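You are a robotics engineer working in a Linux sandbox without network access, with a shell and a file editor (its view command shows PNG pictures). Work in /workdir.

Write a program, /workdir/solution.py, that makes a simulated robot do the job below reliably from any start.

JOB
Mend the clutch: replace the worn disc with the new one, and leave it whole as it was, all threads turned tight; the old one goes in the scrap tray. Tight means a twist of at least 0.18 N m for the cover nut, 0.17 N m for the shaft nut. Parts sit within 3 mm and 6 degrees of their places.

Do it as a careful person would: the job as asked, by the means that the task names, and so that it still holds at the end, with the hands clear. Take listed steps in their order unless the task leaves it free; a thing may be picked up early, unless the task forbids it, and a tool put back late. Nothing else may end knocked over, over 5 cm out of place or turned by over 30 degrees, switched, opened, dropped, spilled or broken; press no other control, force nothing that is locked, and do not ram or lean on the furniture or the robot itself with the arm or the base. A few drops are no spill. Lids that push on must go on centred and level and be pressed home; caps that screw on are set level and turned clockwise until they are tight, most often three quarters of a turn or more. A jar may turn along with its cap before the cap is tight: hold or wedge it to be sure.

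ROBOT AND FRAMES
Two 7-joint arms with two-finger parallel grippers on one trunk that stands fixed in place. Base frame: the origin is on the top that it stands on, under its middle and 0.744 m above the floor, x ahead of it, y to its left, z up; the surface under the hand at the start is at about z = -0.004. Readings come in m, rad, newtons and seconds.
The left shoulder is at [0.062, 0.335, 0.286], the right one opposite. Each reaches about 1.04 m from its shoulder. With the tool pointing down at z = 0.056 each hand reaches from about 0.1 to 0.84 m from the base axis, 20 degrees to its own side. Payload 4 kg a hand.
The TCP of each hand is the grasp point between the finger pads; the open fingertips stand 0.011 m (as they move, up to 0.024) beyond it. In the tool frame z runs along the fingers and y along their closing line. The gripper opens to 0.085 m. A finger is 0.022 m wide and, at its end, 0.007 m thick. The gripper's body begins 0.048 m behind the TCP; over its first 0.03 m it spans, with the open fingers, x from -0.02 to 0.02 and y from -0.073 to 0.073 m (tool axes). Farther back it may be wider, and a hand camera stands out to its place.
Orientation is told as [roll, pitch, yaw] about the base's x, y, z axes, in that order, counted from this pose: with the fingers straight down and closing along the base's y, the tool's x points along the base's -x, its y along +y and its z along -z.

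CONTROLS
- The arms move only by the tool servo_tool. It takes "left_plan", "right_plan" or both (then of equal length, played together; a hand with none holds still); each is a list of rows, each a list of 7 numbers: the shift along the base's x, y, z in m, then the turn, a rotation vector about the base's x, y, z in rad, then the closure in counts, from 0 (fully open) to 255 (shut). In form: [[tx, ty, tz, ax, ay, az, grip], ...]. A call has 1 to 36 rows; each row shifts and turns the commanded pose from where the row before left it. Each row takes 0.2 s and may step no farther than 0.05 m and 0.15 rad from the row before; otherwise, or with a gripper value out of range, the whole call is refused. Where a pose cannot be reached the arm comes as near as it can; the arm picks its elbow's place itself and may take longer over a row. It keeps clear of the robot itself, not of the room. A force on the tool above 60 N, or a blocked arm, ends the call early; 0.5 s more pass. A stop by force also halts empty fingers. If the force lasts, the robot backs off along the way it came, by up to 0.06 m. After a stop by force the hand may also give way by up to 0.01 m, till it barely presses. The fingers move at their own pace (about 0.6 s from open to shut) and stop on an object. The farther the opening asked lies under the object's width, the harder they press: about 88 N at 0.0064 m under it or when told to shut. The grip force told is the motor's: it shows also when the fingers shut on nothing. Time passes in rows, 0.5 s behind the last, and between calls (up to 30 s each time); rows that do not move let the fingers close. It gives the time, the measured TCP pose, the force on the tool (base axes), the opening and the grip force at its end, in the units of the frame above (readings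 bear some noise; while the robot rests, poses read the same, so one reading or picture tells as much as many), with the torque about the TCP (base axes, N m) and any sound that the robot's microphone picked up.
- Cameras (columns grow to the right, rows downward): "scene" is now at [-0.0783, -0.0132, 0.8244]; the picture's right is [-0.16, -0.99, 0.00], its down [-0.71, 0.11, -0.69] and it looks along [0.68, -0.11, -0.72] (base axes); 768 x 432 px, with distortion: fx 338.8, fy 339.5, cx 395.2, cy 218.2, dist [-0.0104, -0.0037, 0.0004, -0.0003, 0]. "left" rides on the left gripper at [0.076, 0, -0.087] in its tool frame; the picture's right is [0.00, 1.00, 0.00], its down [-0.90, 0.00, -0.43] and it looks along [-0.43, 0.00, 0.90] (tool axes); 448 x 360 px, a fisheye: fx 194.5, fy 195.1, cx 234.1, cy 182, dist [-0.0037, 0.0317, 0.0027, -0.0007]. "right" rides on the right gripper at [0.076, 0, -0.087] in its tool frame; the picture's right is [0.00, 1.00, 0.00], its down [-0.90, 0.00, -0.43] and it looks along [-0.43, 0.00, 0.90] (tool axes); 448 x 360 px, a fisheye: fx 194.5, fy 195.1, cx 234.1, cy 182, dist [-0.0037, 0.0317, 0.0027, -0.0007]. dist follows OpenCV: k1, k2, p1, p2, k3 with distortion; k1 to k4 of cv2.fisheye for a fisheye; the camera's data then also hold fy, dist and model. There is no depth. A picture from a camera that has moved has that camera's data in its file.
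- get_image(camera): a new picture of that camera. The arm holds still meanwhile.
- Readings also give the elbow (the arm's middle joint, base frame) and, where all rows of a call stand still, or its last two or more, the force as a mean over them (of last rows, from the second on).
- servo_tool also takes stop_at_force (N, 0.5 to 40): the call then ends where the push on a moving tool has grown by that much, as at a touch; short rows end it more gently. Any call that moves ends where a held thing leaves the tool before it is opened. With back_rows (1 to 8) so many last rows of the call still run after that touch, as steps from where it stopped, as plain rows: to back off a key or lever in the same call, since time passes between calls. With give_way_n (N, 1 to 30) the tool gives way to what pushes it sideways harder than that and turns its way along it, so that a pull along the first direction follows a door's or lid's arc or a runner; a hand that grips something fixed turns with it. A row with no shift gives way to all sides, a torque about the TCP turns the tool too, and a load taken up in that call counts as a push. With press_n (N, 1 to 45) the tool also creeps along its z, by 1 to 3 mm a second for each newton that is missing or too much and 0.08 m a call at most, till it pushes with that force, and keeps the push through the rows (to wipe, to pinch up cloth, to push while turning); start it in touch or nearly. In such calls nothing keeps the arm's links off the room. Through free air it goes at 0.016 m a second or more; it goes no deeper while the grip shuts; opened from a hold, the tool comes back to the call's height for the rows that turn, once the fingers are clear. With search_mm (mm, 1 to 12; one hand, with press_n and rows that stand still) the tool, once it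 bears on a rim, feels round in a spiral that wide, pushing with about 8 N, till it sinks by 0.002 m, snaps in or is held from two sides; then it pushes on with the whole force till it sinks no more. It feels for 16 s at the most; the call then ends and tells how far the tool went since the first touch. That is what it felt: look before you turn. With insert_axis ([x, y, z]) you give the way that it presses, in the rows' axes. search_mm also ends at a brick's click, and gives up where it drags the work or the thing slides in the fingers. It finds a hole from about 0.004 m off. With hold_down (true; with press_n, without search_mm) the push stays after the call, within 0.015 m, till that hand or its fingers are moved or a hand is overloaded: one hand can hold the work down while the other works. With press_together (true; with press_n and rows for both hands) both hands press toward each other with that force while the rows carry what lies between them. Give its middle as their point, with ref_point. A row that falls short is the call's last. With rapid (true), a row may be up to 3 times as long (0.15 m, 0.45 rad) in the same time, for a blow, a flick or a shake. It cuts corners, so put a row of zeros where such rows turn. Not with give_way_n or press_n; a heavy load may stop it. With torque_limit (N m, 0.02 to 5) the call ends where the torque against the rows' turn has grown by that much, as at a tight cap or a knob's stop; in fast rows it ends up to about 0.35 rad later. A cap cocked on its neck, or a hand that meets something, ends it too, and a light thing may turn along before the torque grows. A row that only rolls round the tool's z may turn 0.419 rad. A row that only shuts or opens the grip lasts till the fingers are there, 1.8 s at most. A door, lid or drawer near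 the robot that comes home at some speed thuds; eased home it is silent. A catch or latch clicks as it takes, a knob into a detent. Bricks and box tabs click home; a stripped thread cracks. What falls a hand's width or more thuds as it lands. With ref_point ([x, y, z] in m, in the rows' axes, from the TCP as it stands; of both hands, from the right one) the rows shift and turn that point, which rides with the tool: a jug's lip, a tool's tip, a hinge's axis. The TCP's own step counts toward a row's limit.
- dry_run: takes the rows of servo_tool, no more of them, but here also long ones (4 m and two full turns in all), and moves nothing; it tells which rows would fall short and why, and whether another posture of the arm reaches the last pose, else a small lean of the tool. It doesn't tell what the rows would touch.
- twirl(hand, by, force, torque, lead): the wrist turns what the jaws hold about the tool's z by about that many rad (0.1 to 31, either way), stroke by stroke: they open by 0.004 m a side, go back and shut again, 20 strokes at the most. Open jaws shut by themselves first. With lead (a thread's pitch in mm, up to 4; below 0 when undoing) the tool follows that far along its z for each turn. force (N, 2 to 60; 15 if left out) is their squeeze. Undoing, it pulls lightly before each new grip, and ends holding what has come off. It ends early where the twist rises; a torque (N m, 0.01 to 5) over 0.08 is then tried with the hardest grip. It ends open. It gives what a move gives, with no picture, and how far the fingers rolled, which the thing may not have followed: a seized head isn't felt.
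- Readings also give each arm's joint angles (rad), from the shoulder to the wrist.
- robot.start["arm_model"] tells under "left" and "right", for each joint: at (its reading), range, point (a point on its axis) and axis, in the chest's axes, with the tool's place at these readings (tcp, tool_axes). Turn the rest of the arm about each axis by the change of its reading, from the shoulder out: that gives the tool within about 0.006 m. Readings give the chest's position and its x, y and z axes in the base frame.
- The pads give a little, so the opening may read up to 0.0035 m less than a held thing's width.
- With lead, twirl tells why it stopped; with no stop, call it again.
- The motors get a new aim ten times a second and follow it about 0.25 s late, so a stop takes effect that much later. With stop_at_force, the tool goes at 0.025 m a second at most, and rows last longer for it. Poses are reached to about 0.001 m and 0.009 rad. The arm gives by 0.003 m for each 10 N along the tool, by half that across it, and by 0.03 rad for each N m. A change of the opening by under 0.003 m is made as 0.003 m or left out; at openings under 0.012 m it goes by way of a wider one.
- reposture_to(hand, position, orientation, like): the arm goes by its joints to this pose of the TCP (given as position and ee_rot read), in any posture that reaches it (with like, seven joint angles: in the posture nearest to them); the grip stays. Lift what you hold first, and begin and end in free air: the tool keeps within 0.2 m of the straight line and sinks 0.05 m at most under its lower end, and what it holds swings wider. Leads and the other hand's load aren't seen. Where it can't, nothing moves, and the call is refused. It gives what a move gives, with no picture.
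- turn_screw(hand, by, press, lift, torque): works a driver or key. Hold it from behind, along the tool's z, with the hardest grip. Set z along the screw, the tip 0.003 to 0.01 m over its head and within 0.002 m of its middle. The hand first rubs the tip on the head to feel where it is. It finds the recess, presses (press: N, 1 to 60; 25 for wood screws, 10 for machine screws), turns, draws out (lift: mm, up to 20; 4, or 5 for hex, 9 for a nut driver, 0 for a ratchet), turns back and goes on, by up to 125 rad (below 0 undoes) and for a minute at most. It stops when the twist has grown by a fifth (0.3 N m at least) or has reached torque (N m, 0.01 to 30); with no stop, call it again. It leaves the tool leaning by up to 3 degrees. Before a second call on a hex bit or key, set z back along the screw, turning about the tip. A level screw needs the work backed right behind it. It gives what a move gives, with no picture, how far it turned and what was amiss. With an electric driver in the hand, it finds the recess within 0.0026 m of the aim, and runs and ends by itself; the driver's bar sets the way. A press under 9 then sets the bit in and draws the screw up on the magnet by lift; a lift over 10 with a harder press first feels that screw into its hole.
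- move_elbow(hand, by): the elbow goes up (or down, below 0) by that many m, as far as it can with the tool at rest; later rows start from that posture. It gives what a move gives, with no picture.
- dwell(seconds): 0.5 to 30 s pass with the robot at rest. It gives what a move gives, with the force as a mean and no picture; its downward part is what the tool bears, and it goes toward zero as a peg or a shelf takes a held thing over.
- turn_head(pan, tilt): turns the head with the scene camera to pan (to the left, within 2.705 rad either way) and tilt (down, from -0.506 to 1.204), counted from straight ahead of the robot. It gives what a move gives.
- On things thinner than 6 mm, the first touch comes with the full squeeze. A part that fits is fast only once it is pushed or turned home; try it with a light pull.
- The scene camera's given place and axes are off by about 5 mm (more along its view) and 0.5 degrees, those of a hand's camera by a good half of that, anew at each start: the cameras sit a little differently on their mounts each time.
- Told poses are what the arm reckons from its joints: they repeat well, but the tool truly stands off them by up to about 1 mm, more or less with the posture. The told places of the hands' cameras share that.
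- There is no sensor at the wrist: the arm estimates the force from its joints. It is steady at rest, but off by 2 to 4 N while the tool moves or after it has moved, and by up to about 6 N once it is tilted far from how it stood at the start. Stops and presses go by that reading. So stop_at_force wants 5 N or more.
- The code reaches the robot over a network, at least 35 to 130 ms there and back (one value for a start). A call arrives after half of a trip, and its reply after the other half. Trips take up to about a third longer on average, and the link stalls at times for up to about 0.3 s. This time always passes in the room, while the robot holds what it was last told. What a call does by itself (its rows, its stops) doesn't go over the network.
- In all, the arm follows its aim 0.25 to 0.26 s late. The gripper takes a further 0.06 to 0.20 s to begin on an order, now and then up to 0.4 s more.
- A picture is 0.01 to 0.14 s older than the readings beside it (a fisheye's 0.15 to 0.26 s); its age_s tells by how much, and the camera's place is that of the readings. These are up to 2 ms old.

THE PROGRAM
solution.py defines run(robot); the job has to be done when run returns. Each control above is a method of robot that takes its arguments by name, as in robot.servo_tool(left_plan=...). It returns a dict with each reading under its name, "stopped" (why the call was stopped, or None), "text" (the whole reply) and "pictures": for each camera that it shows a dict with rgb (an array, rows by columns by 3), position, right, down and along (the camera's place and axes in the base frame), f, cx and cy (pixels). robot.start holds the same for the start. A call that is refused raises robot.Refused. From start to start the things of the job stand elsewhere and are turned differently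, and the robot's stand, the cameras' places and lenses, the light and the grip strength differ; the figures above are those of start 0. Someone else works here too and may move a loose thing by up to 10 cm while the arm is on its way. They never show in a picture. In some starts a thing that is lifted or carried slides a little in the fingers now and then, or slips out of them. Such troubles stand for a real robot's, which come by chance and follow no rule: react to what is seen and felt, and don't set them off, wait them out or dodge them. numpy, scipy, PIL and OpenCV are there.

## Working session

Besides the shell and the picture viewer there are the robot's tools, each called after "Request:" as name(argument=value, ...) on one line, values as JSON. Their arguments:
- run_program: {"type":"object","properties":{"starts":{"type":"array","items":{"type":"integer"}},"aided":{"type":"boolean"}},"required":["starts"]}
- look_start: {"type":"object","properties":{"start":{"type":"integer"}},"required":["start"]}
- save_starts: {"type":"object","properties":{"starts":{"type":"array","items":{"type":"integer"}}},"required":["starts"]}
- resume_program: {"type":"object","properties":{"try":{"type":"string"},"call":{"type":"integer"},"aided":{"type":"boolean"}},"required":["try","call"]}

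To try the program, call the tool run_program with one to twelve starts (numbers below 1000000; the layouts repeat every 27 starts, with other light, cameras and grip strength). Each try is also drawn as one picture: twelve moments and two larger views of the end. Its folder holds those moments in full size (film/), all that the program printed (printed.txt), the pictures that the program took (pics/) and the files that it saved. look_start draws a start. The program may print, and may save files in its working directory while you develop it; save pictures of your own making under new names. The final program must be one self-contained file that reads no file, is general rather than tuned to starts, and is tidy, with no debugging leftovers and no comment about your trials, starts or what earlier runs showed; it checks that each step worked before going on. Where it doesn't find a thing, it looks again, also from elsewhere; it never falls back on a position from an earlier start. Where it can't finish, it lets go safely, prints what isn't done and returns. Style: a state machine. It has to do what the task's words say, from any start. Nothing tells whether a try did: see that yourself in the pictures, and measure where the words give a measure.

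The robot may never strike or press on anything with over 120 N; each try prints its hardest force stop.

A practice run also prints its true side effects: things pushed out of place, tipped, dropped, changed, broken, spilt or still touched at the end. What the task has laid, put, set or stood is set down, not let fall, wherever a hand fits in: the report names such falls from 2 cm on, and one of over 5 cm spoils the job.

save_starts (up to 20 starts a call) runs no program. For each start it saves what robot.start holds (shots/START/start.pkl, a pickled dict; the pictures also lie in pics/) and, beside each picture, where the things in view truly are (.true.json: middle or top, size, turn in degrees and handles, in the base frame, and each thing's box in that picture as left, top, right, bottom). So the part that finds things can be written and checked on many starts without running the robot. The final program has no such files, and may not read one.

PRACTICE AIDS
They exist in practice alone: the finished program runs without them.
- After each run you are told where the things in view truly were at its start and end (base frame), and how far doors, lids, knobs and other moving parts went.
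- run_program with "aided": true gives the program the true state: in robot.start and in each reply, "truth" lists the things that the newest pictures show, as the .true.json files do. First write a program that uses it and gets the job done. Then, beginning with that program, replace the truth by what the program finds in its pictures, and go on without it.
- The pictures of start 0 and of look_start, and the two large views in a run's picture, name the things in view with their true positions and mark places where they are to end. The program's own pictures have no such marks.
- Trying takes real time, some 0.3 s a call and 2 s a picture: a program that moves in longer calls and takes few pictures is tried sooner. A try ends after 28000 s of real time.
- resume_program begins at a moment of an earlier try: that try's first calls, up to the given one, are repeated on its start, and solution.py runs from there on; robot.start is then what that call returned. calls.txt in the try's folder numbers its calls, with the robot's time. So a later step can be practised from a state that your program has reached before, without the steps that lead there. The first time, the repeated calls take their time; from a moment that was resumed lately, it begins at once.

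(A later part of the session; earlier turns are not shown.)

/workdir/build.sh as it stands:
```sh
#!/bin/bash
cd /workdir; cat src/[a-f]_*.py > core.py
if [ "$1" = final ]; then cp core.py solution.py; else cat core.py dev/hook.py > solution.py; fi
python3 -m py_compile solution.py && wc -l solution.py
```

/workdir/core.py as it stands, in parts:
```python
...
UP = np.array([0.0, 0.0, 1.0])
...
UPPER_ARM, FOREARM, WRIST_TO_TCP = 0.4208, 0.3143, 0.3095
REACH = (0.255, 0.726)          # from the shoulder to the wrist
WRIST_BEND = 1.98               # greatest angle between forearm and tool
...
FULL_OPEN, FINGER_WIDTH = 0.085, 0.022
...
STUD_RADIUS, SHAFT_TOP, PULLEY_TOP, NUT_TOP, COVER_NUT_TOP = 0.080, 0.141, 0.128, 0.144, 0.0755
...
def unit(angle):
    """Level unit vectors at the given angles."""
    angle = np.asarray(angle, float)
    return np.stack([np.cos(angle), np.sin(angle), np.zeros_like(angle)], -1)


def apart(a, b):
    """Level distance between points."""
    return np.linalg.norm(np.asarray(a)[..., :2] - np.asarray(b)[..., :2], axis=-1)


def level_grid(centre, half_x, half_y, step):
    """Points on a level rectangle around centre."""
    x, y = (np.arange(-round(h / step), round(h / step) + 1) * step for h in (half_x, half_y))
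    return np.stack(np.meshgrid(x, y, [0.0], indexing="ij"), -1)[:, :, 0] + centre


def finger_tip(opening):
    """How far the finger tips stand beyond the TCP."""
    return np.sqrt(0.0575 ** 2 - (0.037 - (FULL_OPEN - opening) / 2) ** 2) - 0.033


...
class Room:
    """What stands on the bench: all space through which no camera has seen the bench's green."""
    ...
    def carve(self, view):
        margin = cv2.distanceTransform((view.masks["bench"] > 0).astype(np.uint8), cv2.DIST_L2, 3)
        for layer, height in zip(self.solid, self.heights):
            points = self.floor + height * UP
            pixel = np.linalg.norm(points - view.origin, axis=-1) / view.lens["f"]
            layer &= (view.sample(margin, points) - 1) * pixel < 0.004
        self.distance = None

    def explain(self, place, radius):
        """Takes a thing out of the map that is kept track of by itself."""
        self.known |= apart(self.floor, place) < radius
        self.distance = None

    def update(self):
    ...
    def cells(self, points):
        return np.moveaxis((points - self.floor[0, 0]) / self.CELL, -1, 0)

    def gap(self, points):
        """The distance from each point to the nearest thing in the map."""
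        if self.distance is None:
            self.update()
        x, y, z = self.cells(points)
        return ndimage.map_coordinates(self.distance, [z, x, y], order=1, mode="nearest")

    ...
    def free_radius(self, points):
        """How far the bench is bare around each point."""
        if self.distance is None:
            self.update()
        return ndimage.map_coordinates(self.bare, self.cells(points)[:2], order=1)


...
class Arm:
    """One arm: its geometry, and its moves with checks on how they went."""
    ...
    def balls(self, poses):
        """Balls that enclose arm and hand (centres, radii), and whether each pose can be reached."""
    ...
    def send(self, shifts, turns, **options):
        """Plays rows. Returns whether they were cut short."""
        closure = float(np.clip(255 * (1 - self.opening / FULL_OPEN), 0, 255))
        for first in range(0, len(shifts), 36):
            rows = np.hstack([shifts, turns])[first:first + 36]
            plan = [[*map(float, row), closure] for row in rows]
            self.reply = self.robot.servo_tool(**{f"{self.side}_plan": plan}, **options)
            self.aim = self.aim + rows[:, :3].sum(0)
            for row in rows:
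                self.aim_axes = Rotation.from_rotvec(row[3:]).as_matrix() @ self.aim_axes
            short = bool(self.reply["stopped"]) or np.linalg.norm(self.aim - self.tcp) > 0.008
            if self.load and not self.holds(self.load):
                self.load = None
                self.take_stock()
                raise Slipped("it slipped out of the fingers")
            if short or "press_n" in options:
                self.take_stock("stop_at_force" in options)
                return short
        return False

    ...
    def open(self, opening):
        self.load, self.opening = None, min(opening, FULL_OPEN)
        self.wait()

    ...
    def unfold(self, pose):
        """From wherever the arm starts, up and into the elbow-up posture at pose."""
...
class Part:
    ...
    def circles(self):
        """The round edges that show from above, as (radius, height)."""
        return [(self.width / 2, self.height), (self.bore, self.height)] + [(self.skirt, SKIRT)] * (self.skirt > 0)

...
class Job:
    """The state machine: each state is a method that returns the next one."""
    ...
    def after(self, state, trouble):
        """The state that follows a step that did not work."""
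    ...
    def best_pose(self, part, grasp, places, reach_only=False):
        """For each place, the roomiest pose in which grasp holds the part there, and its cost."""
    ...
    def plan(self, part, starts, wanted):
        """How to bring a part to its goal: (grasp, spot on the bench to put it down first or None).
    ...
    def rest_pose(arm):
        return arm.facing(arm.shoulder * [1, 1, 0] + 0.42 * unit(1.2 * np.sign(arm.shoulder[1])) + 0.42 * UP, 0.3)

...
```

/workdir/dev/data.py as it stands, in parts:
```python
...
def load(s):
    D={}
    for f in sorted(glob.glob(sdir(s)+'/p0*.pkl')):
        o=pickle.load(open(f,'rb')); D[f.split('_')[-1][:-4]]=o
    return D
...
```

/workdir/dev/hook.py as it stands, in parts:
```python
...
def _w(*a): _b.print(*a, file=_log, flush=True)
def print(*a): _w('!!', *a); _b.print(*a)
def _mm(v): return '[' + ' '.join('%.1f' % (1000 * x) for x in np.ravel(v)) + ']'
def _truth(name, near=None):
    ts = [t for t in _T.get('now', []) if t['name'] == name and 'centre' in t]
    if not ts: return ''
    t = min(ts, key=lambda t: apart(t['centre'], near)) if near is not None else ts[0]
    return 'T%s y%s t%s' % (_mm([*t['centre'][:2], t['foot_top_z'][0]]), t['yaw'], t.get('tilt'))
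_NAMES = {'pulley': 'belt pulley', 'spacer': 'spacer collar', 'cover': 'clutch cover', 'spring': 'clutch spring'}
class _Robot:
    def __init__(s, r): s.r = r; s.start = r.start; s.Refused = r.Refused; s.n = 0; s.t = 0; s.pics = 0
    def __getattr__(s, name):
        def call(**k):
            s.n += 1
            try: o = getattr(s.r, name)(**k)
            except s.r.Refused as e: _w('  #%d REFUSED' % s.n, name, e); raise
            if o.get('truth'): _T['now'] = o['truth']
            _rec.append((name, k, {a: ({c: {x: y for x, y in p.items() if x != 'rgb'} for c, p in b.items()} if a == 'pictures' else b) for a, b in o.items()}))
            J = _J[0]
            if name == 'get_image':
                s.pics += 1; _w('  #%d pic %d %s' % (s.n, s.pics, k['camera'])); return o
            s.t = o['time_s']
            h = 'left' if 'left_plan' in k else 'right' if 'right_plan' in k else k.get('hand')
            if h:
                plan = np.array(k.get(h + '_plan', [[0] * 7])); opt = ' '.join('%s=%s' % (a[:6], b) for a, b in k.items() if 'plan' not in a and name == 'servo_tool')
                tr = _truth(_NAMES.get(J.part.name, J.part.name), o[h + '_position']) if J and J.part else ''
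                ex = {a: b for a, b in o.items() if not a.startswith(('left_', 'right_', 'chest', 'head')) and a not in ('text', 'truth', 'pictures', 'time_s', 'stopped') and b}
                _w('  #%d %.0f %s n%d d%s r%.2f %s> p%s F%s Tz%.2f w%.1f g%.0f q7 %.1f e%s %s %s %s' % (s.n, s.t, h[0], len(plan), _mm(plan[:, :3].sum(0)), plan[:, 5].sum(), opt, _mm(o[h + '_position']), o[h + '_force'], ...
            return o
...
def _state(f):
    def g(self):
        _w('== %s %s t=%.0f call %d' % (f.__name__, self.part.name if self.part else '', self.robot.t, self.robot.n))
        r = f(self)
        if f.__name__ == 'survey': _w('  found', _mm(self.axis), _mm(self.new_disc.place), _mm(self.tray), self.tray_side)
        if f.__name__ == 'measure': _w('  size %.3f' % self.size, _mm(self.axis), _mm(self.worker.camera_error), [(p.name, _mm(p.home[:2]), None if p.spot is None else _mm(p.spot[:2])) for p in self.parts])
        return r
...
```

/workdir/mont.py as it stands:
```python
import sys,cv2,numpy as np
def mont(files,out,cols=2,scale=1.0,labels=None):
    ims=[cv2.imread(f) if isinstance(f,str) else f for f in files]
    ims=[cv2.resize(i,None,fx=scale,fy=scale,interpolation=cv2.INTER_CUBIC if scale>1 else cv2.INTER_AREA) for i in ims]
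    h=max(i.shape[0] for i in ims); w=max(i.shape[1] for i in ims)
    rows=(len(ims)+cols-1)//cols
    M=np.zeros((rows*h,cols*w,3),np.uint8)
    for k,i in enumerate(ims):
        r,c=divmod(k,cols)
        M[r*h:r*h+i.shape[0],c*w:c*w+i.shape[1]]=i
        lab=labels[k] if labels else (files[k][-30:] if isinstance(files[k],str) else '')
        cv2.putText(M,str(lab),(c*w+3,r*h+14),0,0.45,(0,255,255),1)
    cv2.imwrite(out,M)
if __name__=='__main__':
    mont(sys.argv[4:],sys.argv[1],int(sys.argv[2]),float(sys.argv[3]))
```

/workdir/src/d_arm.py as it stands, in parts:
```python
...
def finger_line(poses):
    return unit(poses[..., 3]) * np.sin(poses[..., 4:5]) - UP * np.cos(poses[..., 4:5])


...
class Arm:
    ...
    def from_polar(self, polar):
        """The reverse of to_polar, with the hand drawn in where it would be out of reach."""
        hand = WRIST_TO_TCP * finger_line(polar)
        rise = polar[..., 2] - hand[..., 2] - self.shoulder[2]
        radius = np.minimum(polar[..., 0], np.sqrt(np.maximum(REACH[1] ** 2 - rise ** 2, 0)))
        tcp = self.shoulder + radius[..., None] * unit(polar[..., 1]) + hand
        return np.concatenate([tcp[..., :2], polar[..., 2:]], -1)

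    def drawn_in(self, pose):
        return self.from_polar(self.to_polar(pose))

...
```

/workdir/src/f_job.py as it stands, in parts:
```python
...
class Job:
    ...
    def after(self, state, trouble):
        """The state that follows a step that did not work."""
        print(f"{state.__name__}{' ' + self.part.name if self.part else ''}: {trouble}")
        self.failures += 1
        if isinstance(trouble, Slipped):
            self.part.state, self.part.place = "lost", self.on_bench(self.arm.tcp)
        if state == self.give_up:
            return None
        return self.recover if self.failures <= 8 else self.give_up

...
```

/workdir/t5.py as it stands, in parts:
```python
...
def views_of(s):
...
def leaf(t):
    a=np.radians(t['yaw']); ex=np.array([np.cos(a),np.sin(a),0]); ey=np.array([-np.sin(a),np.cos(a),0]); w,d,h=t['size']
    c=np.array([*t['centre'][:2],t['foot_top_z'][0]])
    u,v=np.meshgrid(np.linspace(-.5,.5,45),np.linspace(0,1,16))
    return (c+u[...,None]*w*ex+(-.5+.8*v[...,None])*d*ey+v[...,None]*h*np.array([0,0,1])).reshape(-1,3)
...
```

```bash
cd /workdir && cat t5.py dev/data.py && python3 -c "
import pickle;T=pickle.load(open('truth.pkl','rb'));print(type(T));t=T[0];print(type(t));print([ (k if isinstance(k,str) else k['name']) for k in t]); print([k for k in t if k['name'] in('leaflet','scrap tray','new disc')][:4])"; grep -v '^  #' runs/014_start7/log.txt | head -24 | cut -c1-220;  grep -v '^  #' runs/014_start1/log.txt | head -24| cut -c1-220
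```

```text
import sys,time,pickle; sys.path.insert(0,'dev')
from data import load,cam
for f in ('a_head','b_vision','c_room'): exec(open(f'src/{f}.py').read())
TT=pickle.load(open('truth.pkl','rb'))
def Rof(rpy): return Rotation.from_euler('xyz',rpy).as_matrix()@np.diag([-1.,1,-1])
def views_of(s):
    D=load(s); V={}; 
    for k,o in D.items():
        name=list(o['pictures'])[0]; v=V[k]=View(cam(o)); v.name=name
        if name!='scene':
            p=o['pose']; v.tcp=np.array(p[name+'_position']); v.R=Rof(p[name+'_ee_rot']); v.mount(v.R,np.zeros(6)); v.hide_fingers(v.tcp,p[name+'_opening'])
    for name in('scene','left','right'):
        g=bench_tone([v for k,v in V.items() if v.name==name and k[0]!='c'])
        for v in V.values():
            if v.name==name: v.name_colours(g)
    return V
def leaf(t):
    a=np.radians(t['yaw']); ex=np.array([np.cos(a),np.sin(a),0]); ey=np.array([-np.sin(a),np.cos(a),0]); w,d,h=t['size']
    c=np.array([*t['centre'][:2],t['foot_top_z'][0]])
    u,v=np.meshgrid(np.linspace(-.5,.5,45),np.linspace(0,1,16))
    return (c+u[...,None]*w*ex+(-.5+.8*v[...,None])*d*ey+v[...,None]*h*np.array([0,0,1])).reshape(-1,3)
DISC=[("amber",.7,.024,.042,.005),("amber",-1,.054,.066,.005),("bench",-1,0,.042,.005),("bench",.5,.054,.066,0.0)]
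if __name__=='__main__':
  ims=[]
  for s in (map(int,sys.argv[1:]) if len(sys.argv)>1 else range(27)):
    V=views_of(s); T=TT[s]; sv=[v for k,v in V.items() if k[0]!='c']; t0=time.time(); out=[]
    for rings,p in ((CLUTCH_RINGS,T['shaft nut'][0]['centre']),(DISC,T['new disc'][0]['centre']),(TRAY_RINGS,T['scrap tray top'][0]['top'])):
        q,sc=match_rings(sv,rings,np.array([.5,0,0]),.6,.85,.005); out.append('%3.0fmm %.2f'%(apart(q,p)*1000,sc))
    t1=time.time(); room=Room()
    for v in sv: room.carve(v)
    room.explain(T['shaft nut'][0]['centre'],.11); room.explain(T['new disc'][0]['centre'],.07); room.explain(T['scrap tray top'][0]['top'],.11); room.update()
    P=np.vstack([leaf(t) for t in T['leaflet']]); P=P[(abs(P[:,1])<.6)&(P[:,2]>.1)]
    print(s,out,'worst gap %.3f'%room.gap(P).max(),'t %.1f %.1f'%(t1-t0,time.time()-t1))
    im=cv2.applyColorMap((room.top/.3*255).astype('uint8'),cv2.COLORMAP_JET); im[room.top==0]=(90,90,90); im[room.bare>0]=(0,0,0)*1; im[(room.bare>0)&(room.top>0)]=(255,0,255)
    im=cv2.resize(im,None,fx=3,fy=3,interpolation=0)
    for p in P[P[:,2]>P[:,2].max()-.005]: x,y,_=room.cells(p); cv2.circle(im,(int(y*3+1),int(x*3+1)),1,(255,255,255))
    ims.append(im[::-1,::-1])
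  n=len(ims)//3*3
  if n: cv2.imwrite('v/a.png',np.vstack([np.hstack(ims[i:i+3]) for i in range(0,min(n,9),3)]))
import glob,pickle,json,numpy as np
def sdir(s): return [d for d in sorted(glob.glob(f'/workdir/runs/*_start{s}')) if glob.glob(d+'/p*_c4.pkl')][0]
def load(s):
    D={}
    for f in sorted(glob.glob(sdir(s)+'/p0*.pkl')):
        o=pickle.load(open(f,'rb')); D[f.split('_')[-1][:-4]]=o
    return D
def cam(o): return list(o['pictures'].values())[0]
def truth(D):
    T={}
    for o in D.values():
        for t in o['truth']:
            if 'centre' in t: T.setdefault(t['name'],{})[tuple(np.round(t['centre'],2))]=t
            else: T.setdefault(t['name']+' top',{})[0]=t
    return {k:list(v.values()) for k,v in T.items()}
<class 'dict'>
<class 'dict'>
['new disc', 'clutch cover', 'belt pulley', 'cover nut', 'shaft nut', 'leaflet', 'tension nut', 'felt washer', 'beehive spring', 'scrap tray top', 'tension disc', 'scrap tray', 'thread reel', 'square mast', 'overlock cone']
== survey  t=0 call 0
  .. match_rings [305.0 180.0 0.0] 1.17
  .. match_rings [65.0 -205.0 0.0] 1.11
  .. match_rings [210.0 -30.0 0.0] 1.00
  .. fit_tray (array([ 0.19806814, -0.01991879,  0.        ]), np.float64(0.14800000000000002))
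  found [305.0 180.0 0.0] [65.0 -205.0 0.0] [210.0 -30.0 0.0] 0.14800000000000002
== measure  t=70 call 46
  .. match_rings [304.0 178.0 0.0] 0.70
  .. adjust [303.2 178.5 143.7] 0.19
  .. adjust [303.7 178.7 142.2 311.2 258.7 76.0 295.0 99.3 74.5] 0.16
  .. adjust [303.5 179.1 143.6 311.5 258.7 76.3 294.7 99.4 75.0] 0.17
  .. plan ('cover', 'left', 0.0, '[383.5 539.1 -2.3]')
  .. plan ('pulley', 'left', 0.0, '[323.5 379.1 -2.3]')
  .. plan ('shaft nut', 'left', 0.0, '[183.5 -180.9 -2.3]')
  .. plan ('spacer', 'left', 0.0, '[603.5 -120.9 -2.3]')
  .. plan ('cover nut', 'left', 0.0, '[363.5 879.1 -2.3]')
  .. plan ('cover nut', 'left', 0.0, '[63.5 839.1 -2.3]')
  .. plan ('spring', 'left', 0.47, '[183.5 -240.9 -2.3]')
  size 1.001 [303.5 179.1 -2.3] [-1.5 -0.4 0.3 -1.1 -7.7 3.0] [('shaft nut', '[303.5 179.1]', '[183.5 -180.9]'), ('pulley', '[303.5 179.1]', '[323.5 379.1]'), ('spacer', '[303.5 179.1]', '[603.5 -120.9]'), ('cover nut', 
== take_off shaft nut t=122 call 77
  .. centre_on [302.9 178.9 153.3] from [303.5 179.1 153.3]
  .. roll_range [-2.9  2.9]
Traceback (most recent call last):
  File "solution.py", line 1324, in run
== survey  t=0 call 0
  .. match_rings [705.0 -320.0 0.0] 1.12
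  .. match_rings [745.0 170.0 0.0] 1.20
  .. match_rings [825.0 -70.0 0.0] 1.00
  .. fit_tray (array([ 0.8266383 , -0.07114715,  0.        ]), np.float64(0.14800000000000002))
  found [705.0 -320.0 0.0] [745.0 170.0 0.0] [825.0 -70.0 0.0] 0.14800000000000002
== measure  t=74 call 46
  .. match_rings [703.0 -328.0 0.0] 0.70
  .. adjust [703.2 -327.8 129.3] 0.10
  .. adjust [703.2 -327.8 129.3 696.1 -253.7 65.2 710.4 -402.1 64.2] 0.14
  .. adjust [703.2 -327.8 129.2 696.1 -253.6 65.2 710.5 -402.0 64.3] 0.12
  .. plan ('cover', 'right', 0.0, '[663.2 -707.8 -7.4]')
  .. plan ('pulley', 'right', 0.0, '[723.2 -507.8 -7.4]')
  .. plan ('shaft nut', 'right', 0.0, '[703.2 -167.8 -7.4]')
  .. plan ('spacer', 'right', 0.0, '[103.2 -887.8 -7.4]')
  .. plan ('cover nut', 'right', 0.0, '[763.2 -207.8 -7.4]')
  .. plan ('cover nut', 'right', 0.0, '[763.2 -447.8 -7.4]')
  .. plan ('spring', 'right', 0.47, '[843.2 -487.8 -7.4]')
  size 0.932 [703.2 -327.8 -7.4] [-0.8 0.1 2.7 -2.4 -0.1 3.9] [('shaft nut', '[703.2 -327.8]', '[703.2 -167.8]'), ('pulley', '[703.2 -327.8]', '[723.2 -507.8]'), ('spacer', '[703.2 -327.8]', '[103.2 -887.8]'), ('cover nu
== take_off shaft nut t=115 call 69
  .. centre_on [703.1 -327.9 139.3] from [703.2 -327.8 139.3]
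  .. roll_range [-2.9  2.9]
Traceback (most recent call last):
  File "solution.py", line 1324, in runTraceback (most recent call last):
  File "<string>", line 2, in <module>
    import pickle;T=pickle.load(open('truth.pkl','rb'));print(type(T));t=T[0];print(type(t));print([ (k if isinstance(k,str) else k['name']) for k in t]); print([k for k in t if k['name'] in('leaflet','scrap tray','new disc')][:4])
                                                                                                                                                                                  ~^^^^^^^^
TypeError: string indices must be integers, not 'str'
```

```bash
cd /workdir && sed -i 's/\[(self.skirt, SKIRT)\] \* (self.skirt > 0)/[(self.skirt, SKIRT)] * bool(self.skirt)/' src/e_parts.py && python3 - <<'E'
s=open('dev/hook.py').read()
s=s.replace("if not a.startswith(('left_', 'right_', 'chest', 'head'))","if not a.startswith(('left', 'right', 'chest', 'head'))")
s=s.replace("""_w('  #%d %.0f %s n%d d%s r%.2f %s> p%s F%s Tz%.2f w%.1f g%.0f q7 %.1f e%s %s %s %s' % (s.n, s.t, h[0], len(plan), _mm(plan[:, :3].sum(0)), plan[:, 5].sum(), opt, _mm(o[h + '_position']), o[h + '_force'], o[h + '_torque'][2], o[h + '_opening'] * 1000, o[h + '_finger_force'], o[h + '_joint angles'][6], np.round(o[h + '_elbow'], 2), tr, (o['stopped'] or '')[:110], ex or ''))""",
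"""d = plan[:, :3].sum(0); d = _mm(d) if abs(d[:2]).max() > 5e-4 else 'z%.1f' % (1000 * d[2]) if abs(d[2]) > 1e-4 else ''
                _w(' '.join(('#%d %s %s %s %s> %s F%.0f,%.0f,%.0f Tz%.2f w%.1f g%.0f %s %s %s' % (s.n, h[0], d, 'r%.2f' % plan[:, 5].sum() if abs(plan[:, 5].sum()) > .004 else '', opt, _mm(o[h + '_position']), *o[h + '_force'], o[h + '_torque'][2], o[h + '_opening'] * 1000, o[h + '_finger_force'], tr if tr != s.tr else '', (o['stopped'] or '').replace(' (%s hand)' % h, '').replace('the force on the tool changed by as much as was asked', 'TOUCH').split('; the commanded')[0][:150], ex or '')).split())); s.tr = tr""")
s=s.replace("s.pics = 0","s.pics = 0; s.tr = ''").replace("_w('  #%d pic","_w('#%d pic").replace("_w('  #%d REF","_w('#%d REF")
s=s.replace("_mm([*t['centre'][:2], t['foot_top_z'][0]]), t['yaw'], t.get('tilt'))","'[%.0f %.0f %.0f]' % tuple(1000 * x for x in [*t['centre'][:2], t['foot_top_z'][0]]), int(t['yaw']), t.get('tilt'))")
s=s.replace("[(p.name, _mm(p.home[:2]), None if p.spot is None else _mm(p.spot[:2])) for p in self.parts]","[_mm(p.home[:2]) for p in self.cover_nuts]")
open('dev/hook.py','w').write(s)
E
python3 -c "
import pickle;T=pickle.load(open('truth.pkl','rb'))[0]
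for k in ('leaflet','scrap tray','scrap tray top','new disc','shaft nut','cover nut','thread reel'): print(k,T[k][0] if k in T else None)"
cat > mock.py <<'E'
"""offline dry run of the whole job on the survey dataset, checked against the true things"""
import sys,os,time,pickle,traceback; sys.path.insert(0,'dev')
from data import load,cam
exec(open('core.py').read())
TT=pickle.load(open('truth.pkl','rb'))
src=open('t5.py').read(); exec(src[src.index('def Rof'):src.index('DISC=')])
class Refused(Exception): pass
class R:
    Refused=Refused
    def __init__(s):
        s.st={}; s.t=0
        for h,y in(('left',.1),('right',-.35)): s.st.update({h+'_position':[.45,y,.37],h+'_ee_rot':[0,0,0],h+'_opening':.085,h+'_finger_force':0,h+'_torque':[0,0,0],h+'_force':[0,0,0],h+'_elbow':[0,0,.7],h+'_joint angles':[0]*7})
        s.st['stopped']=None; s.start=dict(s.st); s.touch=None
    def servo_tool(s,**k):
        h='left' if 'left_plan' in k else 'right'; P=np.array(k[h+'_plan']); assert 1<=len(P)<=36
        p=np.array(s.st[h+'_position']); Q=Rotation.from_euler('xyz',s.st[h+'_ee_rot']); s.st['stopped']=None
        for r in P:
            assert np.linalg.norm(r[:3])<=.05,r
            z=Q.as_matrix()[:,2]; assert np.linalg.norm(r[3:6])<=(.419 if np.linalg.norm(np.cross(z,r[3:6]))<2e-3 else .15),r
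            p=p+r[:3]; Q=Rotation.from_rotvec(r[3:6])*Q
            if 'stop_at_force' in k and s.touch is not None and p[2]<s.touch: p[2]=s.touch; s.st['stopped']='touch'; break
        s.t+=.5+.2*len(P)
        s.st[h+'_position']=p.tolist(); s.st[h+'_ee_rot']=Q.as_euler('xyz').tolist()
        w=.085*(1-P[-1,6]/255); part=s.J.part; g=part is not None and w<part.width
        s.st[h+'_opening']=part.width if g else w; s.st[h+'_finger_force']=50*g; s.st[h+'_torque']=[0,0,.5*g]
        arm=s.J.arms[h=='right']
        return dict(s.st)
    def reposture_to(s,hand,position,orientation,like):
        s.st[hand+'_position']=position; s.st[hand+'_ee_rot']=orientation; return dict(s.st)
    def move_elbow(s,hand,by): return dict(s.st)
def main(s,verbose):
    T=TT[s]; r=R(); J=r.J=Job(r); G=globals()
    cache=f'/tmp/room{s}.pkl'
    if not os.path.exists(cache):
        room=Room()
        for k,v in views_of(s).items():
            if k[0]!='c': room.carve(v)
        pickle.dump(np.packbits(room.solid),open(cache,'wb'))
    sol=J.room.solid; sol[:]=np.unpackbits(pickle.load(open(cache,'rb')))[:sol.size].reshape(sol.shape)
    z0=T['new disc'][0]['foot_top_z'][0]; ax=np.array([*T['shaft nut'][0]['centre'][:2],z0]); size=apart(*[t['centre'] for t in T['cover nut']][:2])/.16
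    disc=np.array([*T['new disc'][0]['centre'][:2],z0]); tray=np.array([*T['scrap tray top'][0]['top'][:2],z0])
    LP=np.vstack([leaf(t) for t in T['leaflet']])
    small=[t for k,v in T.items() for t in v if 'centre' in t and k not in('leaflet','new disc','clutch cover','belt pulley','cover nut','shaft nut','scrap tray','square mast')]
    from scipy.spatial import cKDTree; tree=cKDTree(LP); worst={}; cur=['']; log=[]
    def survey():
        for a in J.arms: a.open(FULL_OPEN); a.unfold(J.rest_pose(a))
        J.axis,J.new_disc.place,J.tray=ax.copy(),disc.copy(),tray.copy(); J.tray_side=T['scrap tray'][0]['size'][0] if 'scrap tray' in T else .15
        for p,rad in((ax,.11),(disc,.065),(tray,.11)): J.room.explain(p,rad)
        J.worker=min(J.arms,key=lambda a:apart(a.shoulder,ax)); r.touch=z0+PULLEY_TOP*size+finger_tip(.042); return J.measure
    J.survey=survey; J.room.carve=lambda v:None; J.look=lambda a:None
    tops=np.array([ax+NUT_TOP*size*UP]+[[*t['centre'][:2],z0+COVER_NUT_TOP*size] for t in T['cover nut'][:2]])
    G.update(match_rings=lambda *a,**k:(ax,1),adjust=lambda v,p,f,re:(tops[:len(p)],np.zeros(6),.1),find_studs=lambda *a:tops[1:],fit_tray=lambda *a:(tray,.15),find_ears=lambda *a:J.stud_angle,find_ear_holes=lambda v,p,a,s:a)
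    J.seen_in_hand=lambda *v:J.offset; J.find=lambda p,*a:p.place
    J.comes_free=lambda:cur[0].startswith('take_off')
    sd=J.set_down
    def set_down(pose,*a):
        r.touch=pose[2]; sd(pose,*a); r.touch=None; p=J.part
        d=min([apart(t['centre'],pose)-max(t['size'][:2])/2 for t in small]+[9]); dl=apart(LP[LP[:,2]<.08],pose).min()
        log.append('%s%s%.1f@%.2f,%.2f'%(p.name[:8],J.arm.side[0].upper(),pose[4],*pose[:2])+('(!%.0f)'%(1000*(min(d,dl)-p.extent)) if min(d,dl)-p.extent<.015 else ''))
    J.set_down=set_down
    def check(arm,poses):
        c,rad,ok=arm.balls(poses); g=(tree.query(c)[0]-rad).min()
        if not ok.all(): g=-1
        worst[cur[0]]=min(worst.get(cur[0],9),g)
    fo,cr=Arm.follow,Arm.creep
    def follow(a,poses): check(a,poses); return fo(a,poses)
    def creep(a,h,force=7.,**k): x=cr(a,h,force,**k); check(a,a.pose[None]); return x
    Arm.follow,Arm.creep=follow,creep
    t0=time.process_time(); st=J.survey; n=0
    try:
        while st and n<200:
            n+=1; cur[0]=st.__name__+' '+(J.part.name if J.part else '')
            if st.__name__=='choose': r.touch=None
            if verbose: print(cur[0],int(r.t))
            try: st=st()
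            except Trouble as e: st=J.after(st,e)
    finally: Arm.follow,Arm.creep=fo,cr
    bad={k:int(1000*v) for k,v in worst.items() if v<.015}
    print(s,J.worker.side,'cpu %.0f'%(time.process_time()-t0),'min %.0f'%(1000*min(worst.values())),bad,' '.join(log) if verbose or 'L' in os.environ else [l for l in log if '!' in l or 'disc' in l or 'dis' in l])
import builtins
def print(*a):
    if not a[0].__class__==str or not a[0].startswith('The new'): builtins.print(*a)
for s in (map(int,sys.argv[1:]) if len(sys.argv)>1 else range(27)): main(s,'V' in os.environ)
E
./build.sh && L=1 python3 mock.py 0 7 2>&1 | tail -30
```

```text
leaflet {'name': 'leaflet', 'centre': [0.43, -0.377, 0.135], 'size': [0.439, 0.201, 0.277], 'yaw': 88.0, 'tilt': 0, 'foot_top_z': [-0.004, 0.273]}
scrap tray {'name': 'scrap tray', 'centre': [0.769, 0.137, 0.007], 'size': [0.151, 0.14, 0.022], 'yaw': 82.0, 'tilt': 0, 'foot_top_z': [-0.004, 0.018]}
scrap tray top {'name': 'scrap tray', 'top': [0.769, 0.137, 0.0], 'size': [0.139, 0.128], 'yaw': 82.0}
new disc {'name': 'new disc', 'centre': [0.768, -0.04, 0.006], 'size': [0.087, 0.087, 0.02], 'yaw': -172.0, 'tilt': 0, 'foot_top_z': [-0.004, 0.016]}
shaft nut {'name': 'shaft nut', 'centre': [0.646, -0.316, 0.123], 'size': [0.03, 0.03, 0.015], 'yaw': 55.0, 'tilt': 0, 'foot_top_z': [0.116, 0.131]}
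cover nut {'name': 'cover nut', 'centre': [0.643, -0.39, 0.057], 'size': [0.024, 0.024, 0.019], 'yaw': -117.0, 'tilt': 0, 'foot_top_z': [0.047, 0.067]}
thread reel {'name': 'thread reel', 'centre': [0.759, 0.52, 0.005], 'size': [0.044, 0.044, 0.017], 'yaw': 88.0, 'tilt': 0, 'foot_top_z': [-0.004, 0.013]}
1327 solution.py
finish shaft nut: there is no way for the arm
measure shaft nut: the pulley is not felt where it is seen
measure shaft nut: the pulley is not felt where it is seen
measure shaft nut: the pulley is not felt where it is seen
measure shaft nut: the pulley is not felt where it is seen
measure shaft nut: the pulley is not felt where it is seen
measure shaft nut: the pulley is not felt where it is seen
measure shaft nut: the pulley is not felt where it is seen
measure shaft nut: the pulley is not felt where it is seen
Not done: nothing was taken apart
give_up shaft nut: there is no way for the arm
0 right cpu 9 min 15 {} shaft nuR0.0@0.63,-0.64 pulleyR0.0@0.71,-0.14 spacerR0.0@0.75,-0.20 cover nuR0.0@0.71,-0.64 cover nuR0.0@0.57,-0.68 coverR0.0@0.73,-0.50 springR0.5@0.82,-0.40 worn disR0.5@0.84,-0.24 worn disR0.6@0.76,0.13
7 left cpu 11 min 6 {'take_off cover nut': 5, 'fit cover nut': 5, 'tighten cover nut': 5} shaft nuL0.0@0.30,0.52 pulleyL0.0@0.32,0.36 spacerL0.0@0.36,0.52 cover nuL0.0@0.60,-0.10 cover nuL0.0@0.12,-0.14 coverL0.0@0.20,-0.26 springL0.5@0.11,0.14 worn disL0.5@0.20,-0.01
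```

```bash
cd /workdir && sed -i 's/        return self.recover if self.failures <= 8 else self.give_up/        return self.recover if self.failures <= 8 else self.give_up/' src/f_job.py && (python3 mock.py $(seq 0 13) > /tmp/a.txt 2>&1 & python3 mock.py $(seq 14 26) > /tmp/b.txt 2>&1; wait) ; cat /tmp/a.txt /tmp/b.txt | uniq -c | grep -v 'pulley is not' | cut -c6-330
```

```text
 1 finish shaft nut: there is no way for the arm
 1 Not done: nothing was taken apart
 1 give_up shaft nut: there is no way for the arm
 1 0 right cpu 9 min 15 {} ['worn disR0.5@0.84,-0.24', 'worn disR0.6@0.76,0.13']
 9 pick_up new disc: there is no way for the arm
 1 give_up new disc: there is no way for the arm
 1 1 right cpu 7 min -1000 {'recover new disc': -1000, 'give_up new disc': -1000} ['coverR0.0@0.68,-0.69(!5)', 'worn disR0.5@0.82,-0.08']
 1 finish shaft nut: there is no way for the arm
 1 Not done: nothing was taken apart
 1 give_up shaft nut: there is no way for the arm
 1 2 right cpu 10 min 7 {'pick_up new disc': 10, 'park new disc': 7} ['worn disR0.5@0.78,0.06', 'new discL0.8@0.81,-0.09']
 1 3 right cpu 45 min 8 {'pick_up new disc': 7, 'park new disc': 11} ['worn disR0.5@0.78,-0.08', 'new discL0.5@0.79,0.10']
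 1 finish shaft nut: there is no way for the arm
 1 Not done: nothing was taken apart
 1 give_up shaft nut: there is no way for the arm
 1 4 right cpu 11 min 30 {} ['worn disR0.5@0.87,-0.23', 'worn disR0.6@0.85,-0.05', 'new discL0.2@0.71,0.07']
 1 finish shaft nut: there is no way for the arm
 1 Not done: nothing was taken apart
 1 give_up shaft nut: there is no way for the arm
 1 5 right cpu 12 min 8 {'park cover nut': 7} ['worn disR0.5@0.87,-0.31', 'worn disR0.7@0.89,-0.10', 'new discL0.6@0.75,0.10']
 1 finish shaft nut: there is no way for the arm
 1 Not done: nothing was taken apart
 1 give_up shaft nut: there is no way for the arm
 1 6 right cpu 10 min 25 {} ['worn disR0.5@0.77,0.04', 'worn disL0.4@0.84,0.28', 'new discR0.7@0.87,-0.30']
 1 7 left cpu 10 min 6 {'take_off cover nut': 5, 'fit cover nut': 5, 'tighten cover nut': 5} ['worn disL0.5@0.20,-0.01']
 1 finish shaft nut: there is no way for the arm
 1 Not done: nothing was taken apart
 1 give_up shaft nut: there is no way for the arm
 1 8 right cpu 11 min 8 {'pick_up worn disc': 8} ['coverR0.0@0.54,-0.66(!6)', 'worn disR0.5@0.81,-0.04', 'worn disL0.5@0.85,0.15']
 1 finish shaft nut: there is no way for the arm
 1 Not done: nothing was taken apart
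 1 give_up shaft nut: there is no way for the arm
 1 9 right cpu 12 min 27 {} ['worn disR0.5@0.82,-0.09', 'new discL0.2@0.76,0.09']
 1 finish shaft nut: there is no way for the arm
 1 Not done: nothing was taken apart
 1 give_up shaft nut: there is no way for the arm
 1 10 right cpu 11 min 18 {} ['worn disR0.5@0.79,0.03', 'worn disL0.4@0.77,0.24', 'new discR0.7@0.86,-0.25']
 1 finish shaft nut: there is no way for the arm
 1 Not done: nothing was taken apart
 1 give_up shaft nut: there is no way for the arm
 1 11 right cpu 11 min 21 {} ['coverR0.0@0.62,-0.59(!1)', 'worn disR0.5@0.80,0.01', 'new discL0.5@0.38,0.14(!7)']
 1 finish shaft nut: there is no way for the arm
 1 Not done: nothing was taken apart
 1 give_up shaft nut: there is no way for the arm
 1 12 right cpu 10 min -27 {'pick_up new disc': 8, 'park new disc': -26} ['worn disR0.5@0.80,-0.02', 'new discL0.8@0.84,-0.18']
 1 finish shaft nut: there is no way for the arm
 1 Not done: nothing was taken apart
 1 give_up shaft nut: there is no way for the arm
 1 13 right cpu 10 min 9 {'pick_up pulley': 9} ['worn disR0.5@0.78,-0.10', 'new discL0.5@0.77,0.09']
 1 finish shaft nut: there is no way for the arm
 1 Not done: nothing was taken apart
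 1 give_up shaft nut: there is no way for the arm
 1 14 right cpu 9 min 23 {} ['coverR0.0@0.56,-0.63(!-4)', 'worn disR0.5@0.79,-0.02', 'worn disL0.5@0.86,0.23']
 9 pick_up new disc: there is no way to bring it there
 1 15 right cpu 4 min 28 {} ['coverR0.0@0.57,-0.62(!-8)', 'worn disR0.5@0.86,-0.42', 'worn disR0.8@0.87,-0.07']
 9 pick_up worn disc: there is no way for the arm
 1 give_up worn disc: there is no way for the arm
 1 16 right cpu 7 min -1000 {'park worn disc': -7, 'pick_up worn disc': -7, 'recover worn disc': -1000, 'give_up worn disc': -1000} ['coverR0.0@0.57,-0.60(!-3)', 'worn disR0.5@0.71,0.23']
 1 finish shaft nut: there is no way for the arm
 1 Not done: nothing was taken apart
 1 give_up shaft nut: there is no way for the arm
 1 17 right cpu 14 min 38 {} ['worn disR0.5@0.74,-0.06', 'new discR0.5@0.85,-0.19']
 9 pick_up new disc: there is no way for the arm
 1 give_up new disc: there is no way for the arm
 1 18 right cpu 11 min -1000 {'recover new disc': -1000, 'give_up new disc': -1000} ['worn disR0.5@0.75,-0.12', 'new discL0.3@0.70,0.18']
 1 finish shaft nut: there is no way for the arm
 1 Not done: nothing was taken apart
 1 give_up shaft nut: there is no way for the arm
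 1 19 right cpu 9 min 32 {} ['coverR0.0@0.65,-0.65(!6)', 'worn disR0.5@0.82,-0.05', 'new discL0.4@0.75,0.14']
 1 20 right cpu 51 min 10 {'park cover nut': 10} ['worn disR0.5@0.82,0.02']
 1 21 left cpu 7 min 32 {} ['worn disL0.5@0.16,-0.07', 'new discR0.5@0.19,0.25']
 1 finish shaft nut: there is no way for the arm
 1 Not done: nothing was taken apart
 1 give_up shaft nut: there is no way for the arm
 1 22 right cpu 10 min 25 {} ['coverR0.0@0.59,-0.64(!6)', 'worn disR0.5@0.78,0.08']
 1 finish shaft nut: there is no way for the arm
 1 Not done: nothing was taken apart
 1 give_up shaft nut: there is no way for the arm
 1 23 right cpu 11 min 16 {} ['worn disR0.5@0.79,0.00', 'new discL0.5@0.75,0.19', 'new discR0.6@0.86,-0.38']
 1 finish shaft nut: there is no way for the arm
 1 Not done: nothing was taken apart
 1 give_up shaft nut: there is no way for the arm
 1 24 right cpu 9 min 36 {} ['worn disR0.5@0.74,0.16']
 1 finish shaft nut: there is no way for the arm
 1 Not done: nothing was taken apart
 1 give_up shaft nut: there is no way for the arm
 1 25 right cpu 11 min 37 {} ['shaft nuR0.0@0.60,0.04(!-53)', 'cover nuR0.0@0.60,-0.02(!-8)', 'worn disR0.5@0.17,0.07']
 1 finish shaft nut: there is no way for the arm
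 1 Not done: nothing was taken apart
 1 give_up shaft nut: there is no way for the arm
 1 26 right cpu 11 min -15 {'park cover nut': -13, 'take_off cover': -11, 'pick_up cover nut': -14, 'fit cover nut': -11} ['worn disR0.5@0.72,0.00', 'worn disL0.4@0.83,0.15']
```

```bash
cd /workdir && python3 - <<'E'
s=open('src/d_arm.py').read()
old=s[s.index('        hand = WRIST_TO_TCP * finger_line(polar)'):s.index('        tcp = self.shoulder + radius')]
new='''        hand = WRIST_TO_TCP * finger_line(polar)
        rise = polar[..., 2] - hand[..., 2] - self.shoulder[2]
        lean = np.arctan2((hand * unit(polar[..., 1])).sum(-1), -hand[..., 2])
        slope = WRIST_BEND - 0.02 - np.pi / 2 + lean            # the forearm's steepest
        bent = FOREARM * np.cos(slope) + np.sqrt(np.maximum(UPPER_ARM ** 2 - (rise - FOREARM * np.sin(slope)) ** 2, 0))
        stretched = np.sqrt(np.maximum(REACH[1] ** 2 - rise ** 2, 0))
        radius = np.minimum(polar[..., 0], np.where(rise > REACH[1] * np.sin(slope), np.minimum(bent, stretched), stretched))
'''
s=s.replace(old,new); open('src/d_arm.py','w').write(s)
s=open('mock.py').read()
s=s.replace("        worst[cur[0]]=min(worst.get(cur[0],9),g)","""        worst[cur[0]]=min(worst.get(cur[0],9),g)
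        if verbose and g<.012:
            gg=(tree.query(c)[0]-rad); i,b=np.unravel_index(gg.argmin(),gg.shape); print('   ',arm.side,'true %.0f map %.0f'%(1000*g,1000*(J.room.gap(c)-rad)[i,b]),'row',i,'of',len(poses),'ball',b,c[i,b].round(3),poses[i].round(2))""")
s=s.replace("if verbose: print(cur[0],int(r.t))","if verbose and st.__name__ not in('choose','deliver'): print(cur[0],int(r.t))")
open('mock.py','w').write(s)
E
./build.sh; (python3 mock.py $(seq 0 13) > /tmp/a.txt 2>&1 & python3 mock.py $(seq 14 26) > /tmp/b.txt 2>&1; wait) ; cat /tmp/a.txt /tmp/b.txt | uniq -c | grep -v 'pulley is not' | cut -c6-330 | grep -v 'min [2-9][0-9] {}'
```

```text
1331 solution.py
 1 0 right cpu 8 min 15 {} ['worn disR0.5@0.84,-0.24', 'worn disR0.6@0.76,0.13']
 1 2 right cpu 9 min 7 {'pick_up new disc': 10, 'park new disc': 7} ['worn disR0.5@0.78,0.06', 'new discL0.8@0.81,-0.09']
 1 3 right cpu 44 min 8 {'pick_up new disc': 7, 'park new disc': 11} ['worn disR0.5@0.78,-0.08', 'new discL0.5@0.79,0.10']
 1 5 right cpu 10 min 8 {'park cover nut': 7} ['worn disR0.5@0.87,-0.31', 'worn disR0.7@0.89,-0.10', 'new discL0.6@0.75,0.10']
 1 7 left cpu 10 min 6 {'take_off cover nut': 5, 'fit cover nut': 5, 'tighten cover nut': 5} ['worn disL0.5@0.20,-0.01']
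 1 8 right cpu 9 min 8 {'pick_up worn disc': 8} ['coverR0.0@0.54,-0.66(!6)', 'worn disR0.5@0.81,-0.04', 'worn disL0.5@0.85,0.15']
 1 10 right cpu 9 min 18 {} ['worn disR0.5@0.79,0.03', 'worn disL0.4@0.77,0.24', 'new discR0.7@0.86,-0.25']
 1 12 right cpu 9 min -27 {'pick_up new disc': 8, 'park new disc': -26} ['worn disR0.5@0.80,-0.02', 'new discL0.8@0.84,-0.18']
 1 13 right cpu 8 min 9 {'pick_up pulley': 9} ['worn disR0.5@0.78,-0.10', 'new discL0.5@0.77,0.09']
 9 pick_up new disc: there is no way to bring it there
 1 16 right cpu 8 min -7 {'park worn disc': -7, 'pick_up worn disc': -7} ['coverR0.0@0.57,-0.60(!-3)', 'worn disR0.5@0.71,0.23', 'worn disL0.5@0.85,0.14']
 1 18 right cpu 13 min 15 {} ['worn disR0.5@0.75,-0.12', 'new discL0.3@0.70,0.18']
 1 20 right cpu 52 min 10 {'park cover nut': 10} ['worn disR0.5@0.82,0.02']
 1 23 right cpu 10 min 16 {} ['worn disR0.5@0.79,0.00', 'new discL0.5@0.75,0.19', 'new discR0.6@0.86,-0.38']
 1 26 right cpu 10 min -15 {'park cover nut': -13, 'take_off cover': -11, 'pick_up cover nut': -14, 'fit cover nut': -11} ['worn disR0.5@0.72,0.00', 'worn disL0.4@0.83,0.15']
```

```bash
cd /workdir && for s in 12 16 26 7 15; do V=1 python3 mock.py $s | grep -B1 -E 'true|^[0-9]' | grep -v '^--' | cut -c1-300 | head -14; done; V=1 python3 mock.py 3 | tail -8 | cut -c1-200;  V=1 python3 mock.py 20 | tail -8 | cut -c1-200
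```

```text
park new disc 252
    left true 2 map -0 row 2 of 3 ball 10 [ 0.619 -0.032  0.297] [ 0.84 -0.18  0.08 -0.58  0.85  0.  ]
    left true -21 map -18 row 0 of 1 ball 10 [ 0.619 -0.033  0.271] [ 0.84 -0.18  0.05 -0.58  0.85  0.  ]
    left true -23 map -41 row 0 of 1 ball 9 [ 0.589 -0.013  0.26 ] [ 0.84 -0.18  0.02 -0.58  0.85  0.  ]
    left true -27 map -27 row 0 of 2 ball 10 [ 0.619 -0.033  0.259] [ 0.84 -0.18  0.04 -0.58  0.85  0.  ]
    left true -19 map -17 row 0 of 1 ball 10 [ 0.619 -0.033  0.273] [ 0.84 -0.18  0.05 -0.58  0.85  0.  ]
pick_up new disc 263
    left true 8 map 10 row 0 of 11 ball 11 [ 0.649 -0.052  0.292] [ 0.84 -0.18  0.09 -0.58  0.85  0.  ]
finish shaft nut 585
12 right cpu 9 min -27 {'pick_up new disc': 8, 'park new disc': -26} shaft nuR0.0@0.62,-0.43 pulleyR0.0@0.58,-0.61 spacerR0.0@0.66,-0.59 cover nuR0.0@0.70,-0.11 cover nuR0.0@0.62,-0.49 coverR0.0@0.76,-0.43 springR0.5@0.85,-0.33 worn disR0.5@0.80,-0.02 new discL0.8@0.84,-0.18
park worn disc 208
    right true -5 map -9 row 14 of 15 ball 18 [0.63  0.213 0.285] [0.68 0.21 0.23 0.98 0.47 0.  ]
    right true 4 map -27 row 0 of 4 ball 18 [0.638 0.219 0.25 ] [0.69 0.22 0.2  0.98 0.47 0.  ]
    right true -0 map -2 row 0 of 1 ball 12 [0.642 0.132 0.293] [0.71 0.23 0.06 0.98 0.47 0.  ]
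    right true -7 map -15 row 0 of 1 ball 12 [0.642 0.132 0.265] [0.71 0.23 0.03 0.98 0.47 0.  ]
    right true -6 map -8 row 0 of 2 ball 12 [0.642 0.132 0.28 ] [0.71 0.23 0.05 0.98 0.47 0.  ]
    right true 1 map -1 row 0 of 1 ball 12 [0.642 0.132 0.295] [0.71 0.23 0.06 0.98 0.47 0.  ]
pick_up worn disc 219
    right true -7 map -12 row 4 of 11 ball 18 [0.631 0.214 0.279] [0.68 0.21 0.23 0.98 0.47 0.  ]
finish shaft nut 560
16 right cpu 7 min -7 {'park worn disc': -7, 'pick_up worn disc': -7} shaft nuR0.0@0.65,-0.42 pulleyR0.0@0.73,-0.42 spacerR0.0@0.77,-0.36 cover nuR0.0@0.73,-0.10 cover nuR0.0@0.61,-0.38 coverR0.0@0.57,-0.60(!-3) springR0.5@0.82,-0.13 worn disR0.5@0.71,0.23 worn disL0.5@0.85,0.14
park cover nut 143
    right true -14 map -10 row 3 of 7 ball 18 [ 0.587 -0.163  0.261] [ 0.59 -0.21  0.2  -0.02  0.    0.  ]
take_off cover 157
    right true -11 map -8 row 3 of 4 ball 18 [ 0.587 -0.163  0.266] [ 0.59 -0.21  0.21 -0.02  0.    0.  ]
pick_up cover nut 335
    right true 9 map 2 row 3 of 4 ball 18 [ 0.587 -0.163  0.291] [ 0.59 -0.21  0.23 -0.02  0.    0.  ]
    right true -15 map -10 row 0 of 4 ball 18 [ 0.587 -0.163  0.254] [ 0.59 -0.21  0.19 -0.02  0.    0.  ]
fit cover nut 350
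    right true -12 map -9 row 3 of 4 ball 18 [ 0.587 -0.163  0.265] [ 0.59 -0.21  0.21 -0.02  0.    0.  ]
    right true 5 map 16 row 0 of 3 ball 18 [ 0.616 -0.169  0.265] [ 0.62 -0.21  0.21  0.04  0.    0.  ]
finish shaft nut 558
26 right cpu 10 min -15 {'park cover nut': -13, 'take_off cover': -11, 'pick_up cover nut': -14, 'fit cover nut': -11} shaft nuR0.0@0.69,-0.15 pulleyR0.0@0.65,-0.65 spacerR0.0@0.69,-0.07 cover nuR0.0@0.61,-0.71 cover nuR0.0@0.59,-0.21 coverR0.0@0.69,-0.51 springR0.5@0.86,-0.41 worn disR0.5@0.72,0.00
take_off cover nut 137
    left true 6 map -20 row 5 of 6 ball 16 [0.349 0.046 0.277] [ 0.3   0.1   0.19 -0.79  0.    0.  ]
fit cover nut 373
    left true 6 map -20 row 2 of 3 ball 16 [0.349 0.046 0.277] [ 0.3   0.1   0.19 -0.79  0.    0.  ]
tighten cover nut 385
    left true 6 map -20 row 3 of 4 ball 16 [0.349 0.046 0.277] [ 0.3   0.1   0.19 -0.79  0.    0.  ]
finish shaft nut 584
7 left cpu 10 min 6 {'take_off cover nut': 5, 'fit cover nut': 5, 'tighten cover nut': 5} shaft nuL0.0@0.30,0.52 pulleyL0.0@0.32,0.36 spacerL0.0@0.36,0.52 cover nuL0.0@0.60,-0.10 cover nuL0.0@0.12,-0.14 coverL0.0@0.20,-0.26 springL0.5@0.11,0.14 worn disL0.5@0.20,-0.01
Not done: new disc is not fitted; spring is not fitted; cover is not fitted; cover nut is not fitted; cover nut is not fitted; spacer is not fitted; pulley is not fitted; shaft nut is not fitted
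15 right cpu 4 min 28 {} shaft nuR0.0@0.75,-0.44 pulleyR0.0@0.71,-0.10 spacerR0.0@0.63,-0.46 cover nuR0.0@0.69,-0.44 cover nuR0.0@0.71,-0.62 coverR0.0@0.57,-0.62(!-8) springR0.5@0.86,-0.32 worn disR0.5@0.86,-0.42 worn disR0.8@0.87,-0.07
pick_up cover nut 734
park cover nut 740
pick_up cover nut 746
park cover nut 752
pick_up cover nut 758
park cover nut 764
pick_up cover nut 770
3 right cpu 43 min 8 {'pick_up new disc': 7, 'park new disc': 11} shaft nuR0.0@0.62,-0.46 pulleyR0.0@0.62,-0.60 spacerR0.0@0.72,-0.62 cover nuR0.0@0.62,-0.40 cover nuR0.0@0.60,-0.52 coverR0.0@0.76,-0.
pick_up cover nut 696
park cover nut 702
pick_up cover nut 708
park cover nut 714
pick_up cover nut 720
park cover nut 726
pick_up cover nut 732
20 right cpu 49 min 10 {'park cover nut': 10} shaft nuR0.0@0.62,-0.63 pulleyR0.0@0.72,-0.11 spacerR0.0@0.62,-0.45 cover nuR0.0@0.76,-0.17 cover nuR0.0@0.68,-0.63 coverR0.0@0.76,-0.47 springR0.5@0.85,-
```

```bash
cd /workdir && python3 - <<'E'
s=open('mock.py').read()
s=s.replace("    bad={k:int","""    if 'M' in os.environ:
        room=J.room; im=cv2.applyColorMap((room.top/.3*255).astype('uint8'),cv2.COLORMAP_JET); im[room.top==0]=(90,90,90); im[room.bare>0]=(0,0,0); im[(room.bare>0)&(room.top>0)]=(255,0,255)
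        K=4; im=cv2.resize(im,None,fx=K,fy=K,interpolation=0); px=lambda p:tuple(int(c*K+K/2) for c in room.cells(np.array([p[0],p[1],0]))[1::-1])
        sp=level_grid(J.axis,.6,.7,.02).reshape(-1,3); sp=sp[room.free_radius(sp)>.035]
        for q in J.parts: q.spot0,q.spot=q.spot,None
        c=J.best_pose(J.parts[3],(J.worker,0.),sp)[1]
        for p,x in zip(sp,c):
            if x<.2: cv2.circle(im,px(p),1,(0,255,0) if x<.005 else (0,255,255) if x<.02 else (0,0,255),-1)
        for p in LP[LP[:,2]>LP[:,2].max()-.005]: cv2.circle(im,px(p),1,(255,255,255))
        for t in small: cv2.circle(im,px(t['centre']),int(max(t['size'][:2])*50*K),(200,200,100))
        for p,rad in [(ax,.09),(disc,.045),(tray,.075)]: cv2.circle(im,px(p),int(rad*100*K),(255,255,255))
        for p,rad in SP: cv2.circle(im,px(p),int(rad*100*K),(255,100,255),2)
        cv2.imwrite(f'v/m{s}.png',im[::-1,::-1][20:-50])
    bad={k:int""").replace("log=[]","log=[]; SP=[]").replace("r.touch=None; p=J.part","r.touch=None; p=J.part; SP.append((pose,p.extent))")
open('mock.py','w').write(s)
E
M=1 python3 mock.py 26 16 15 12 >/dev/null; python3 mont.py v/a.png 2 1 v/m26.png v/m16.png v/m15.png v/m12.png
```

```text
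(no output)
```

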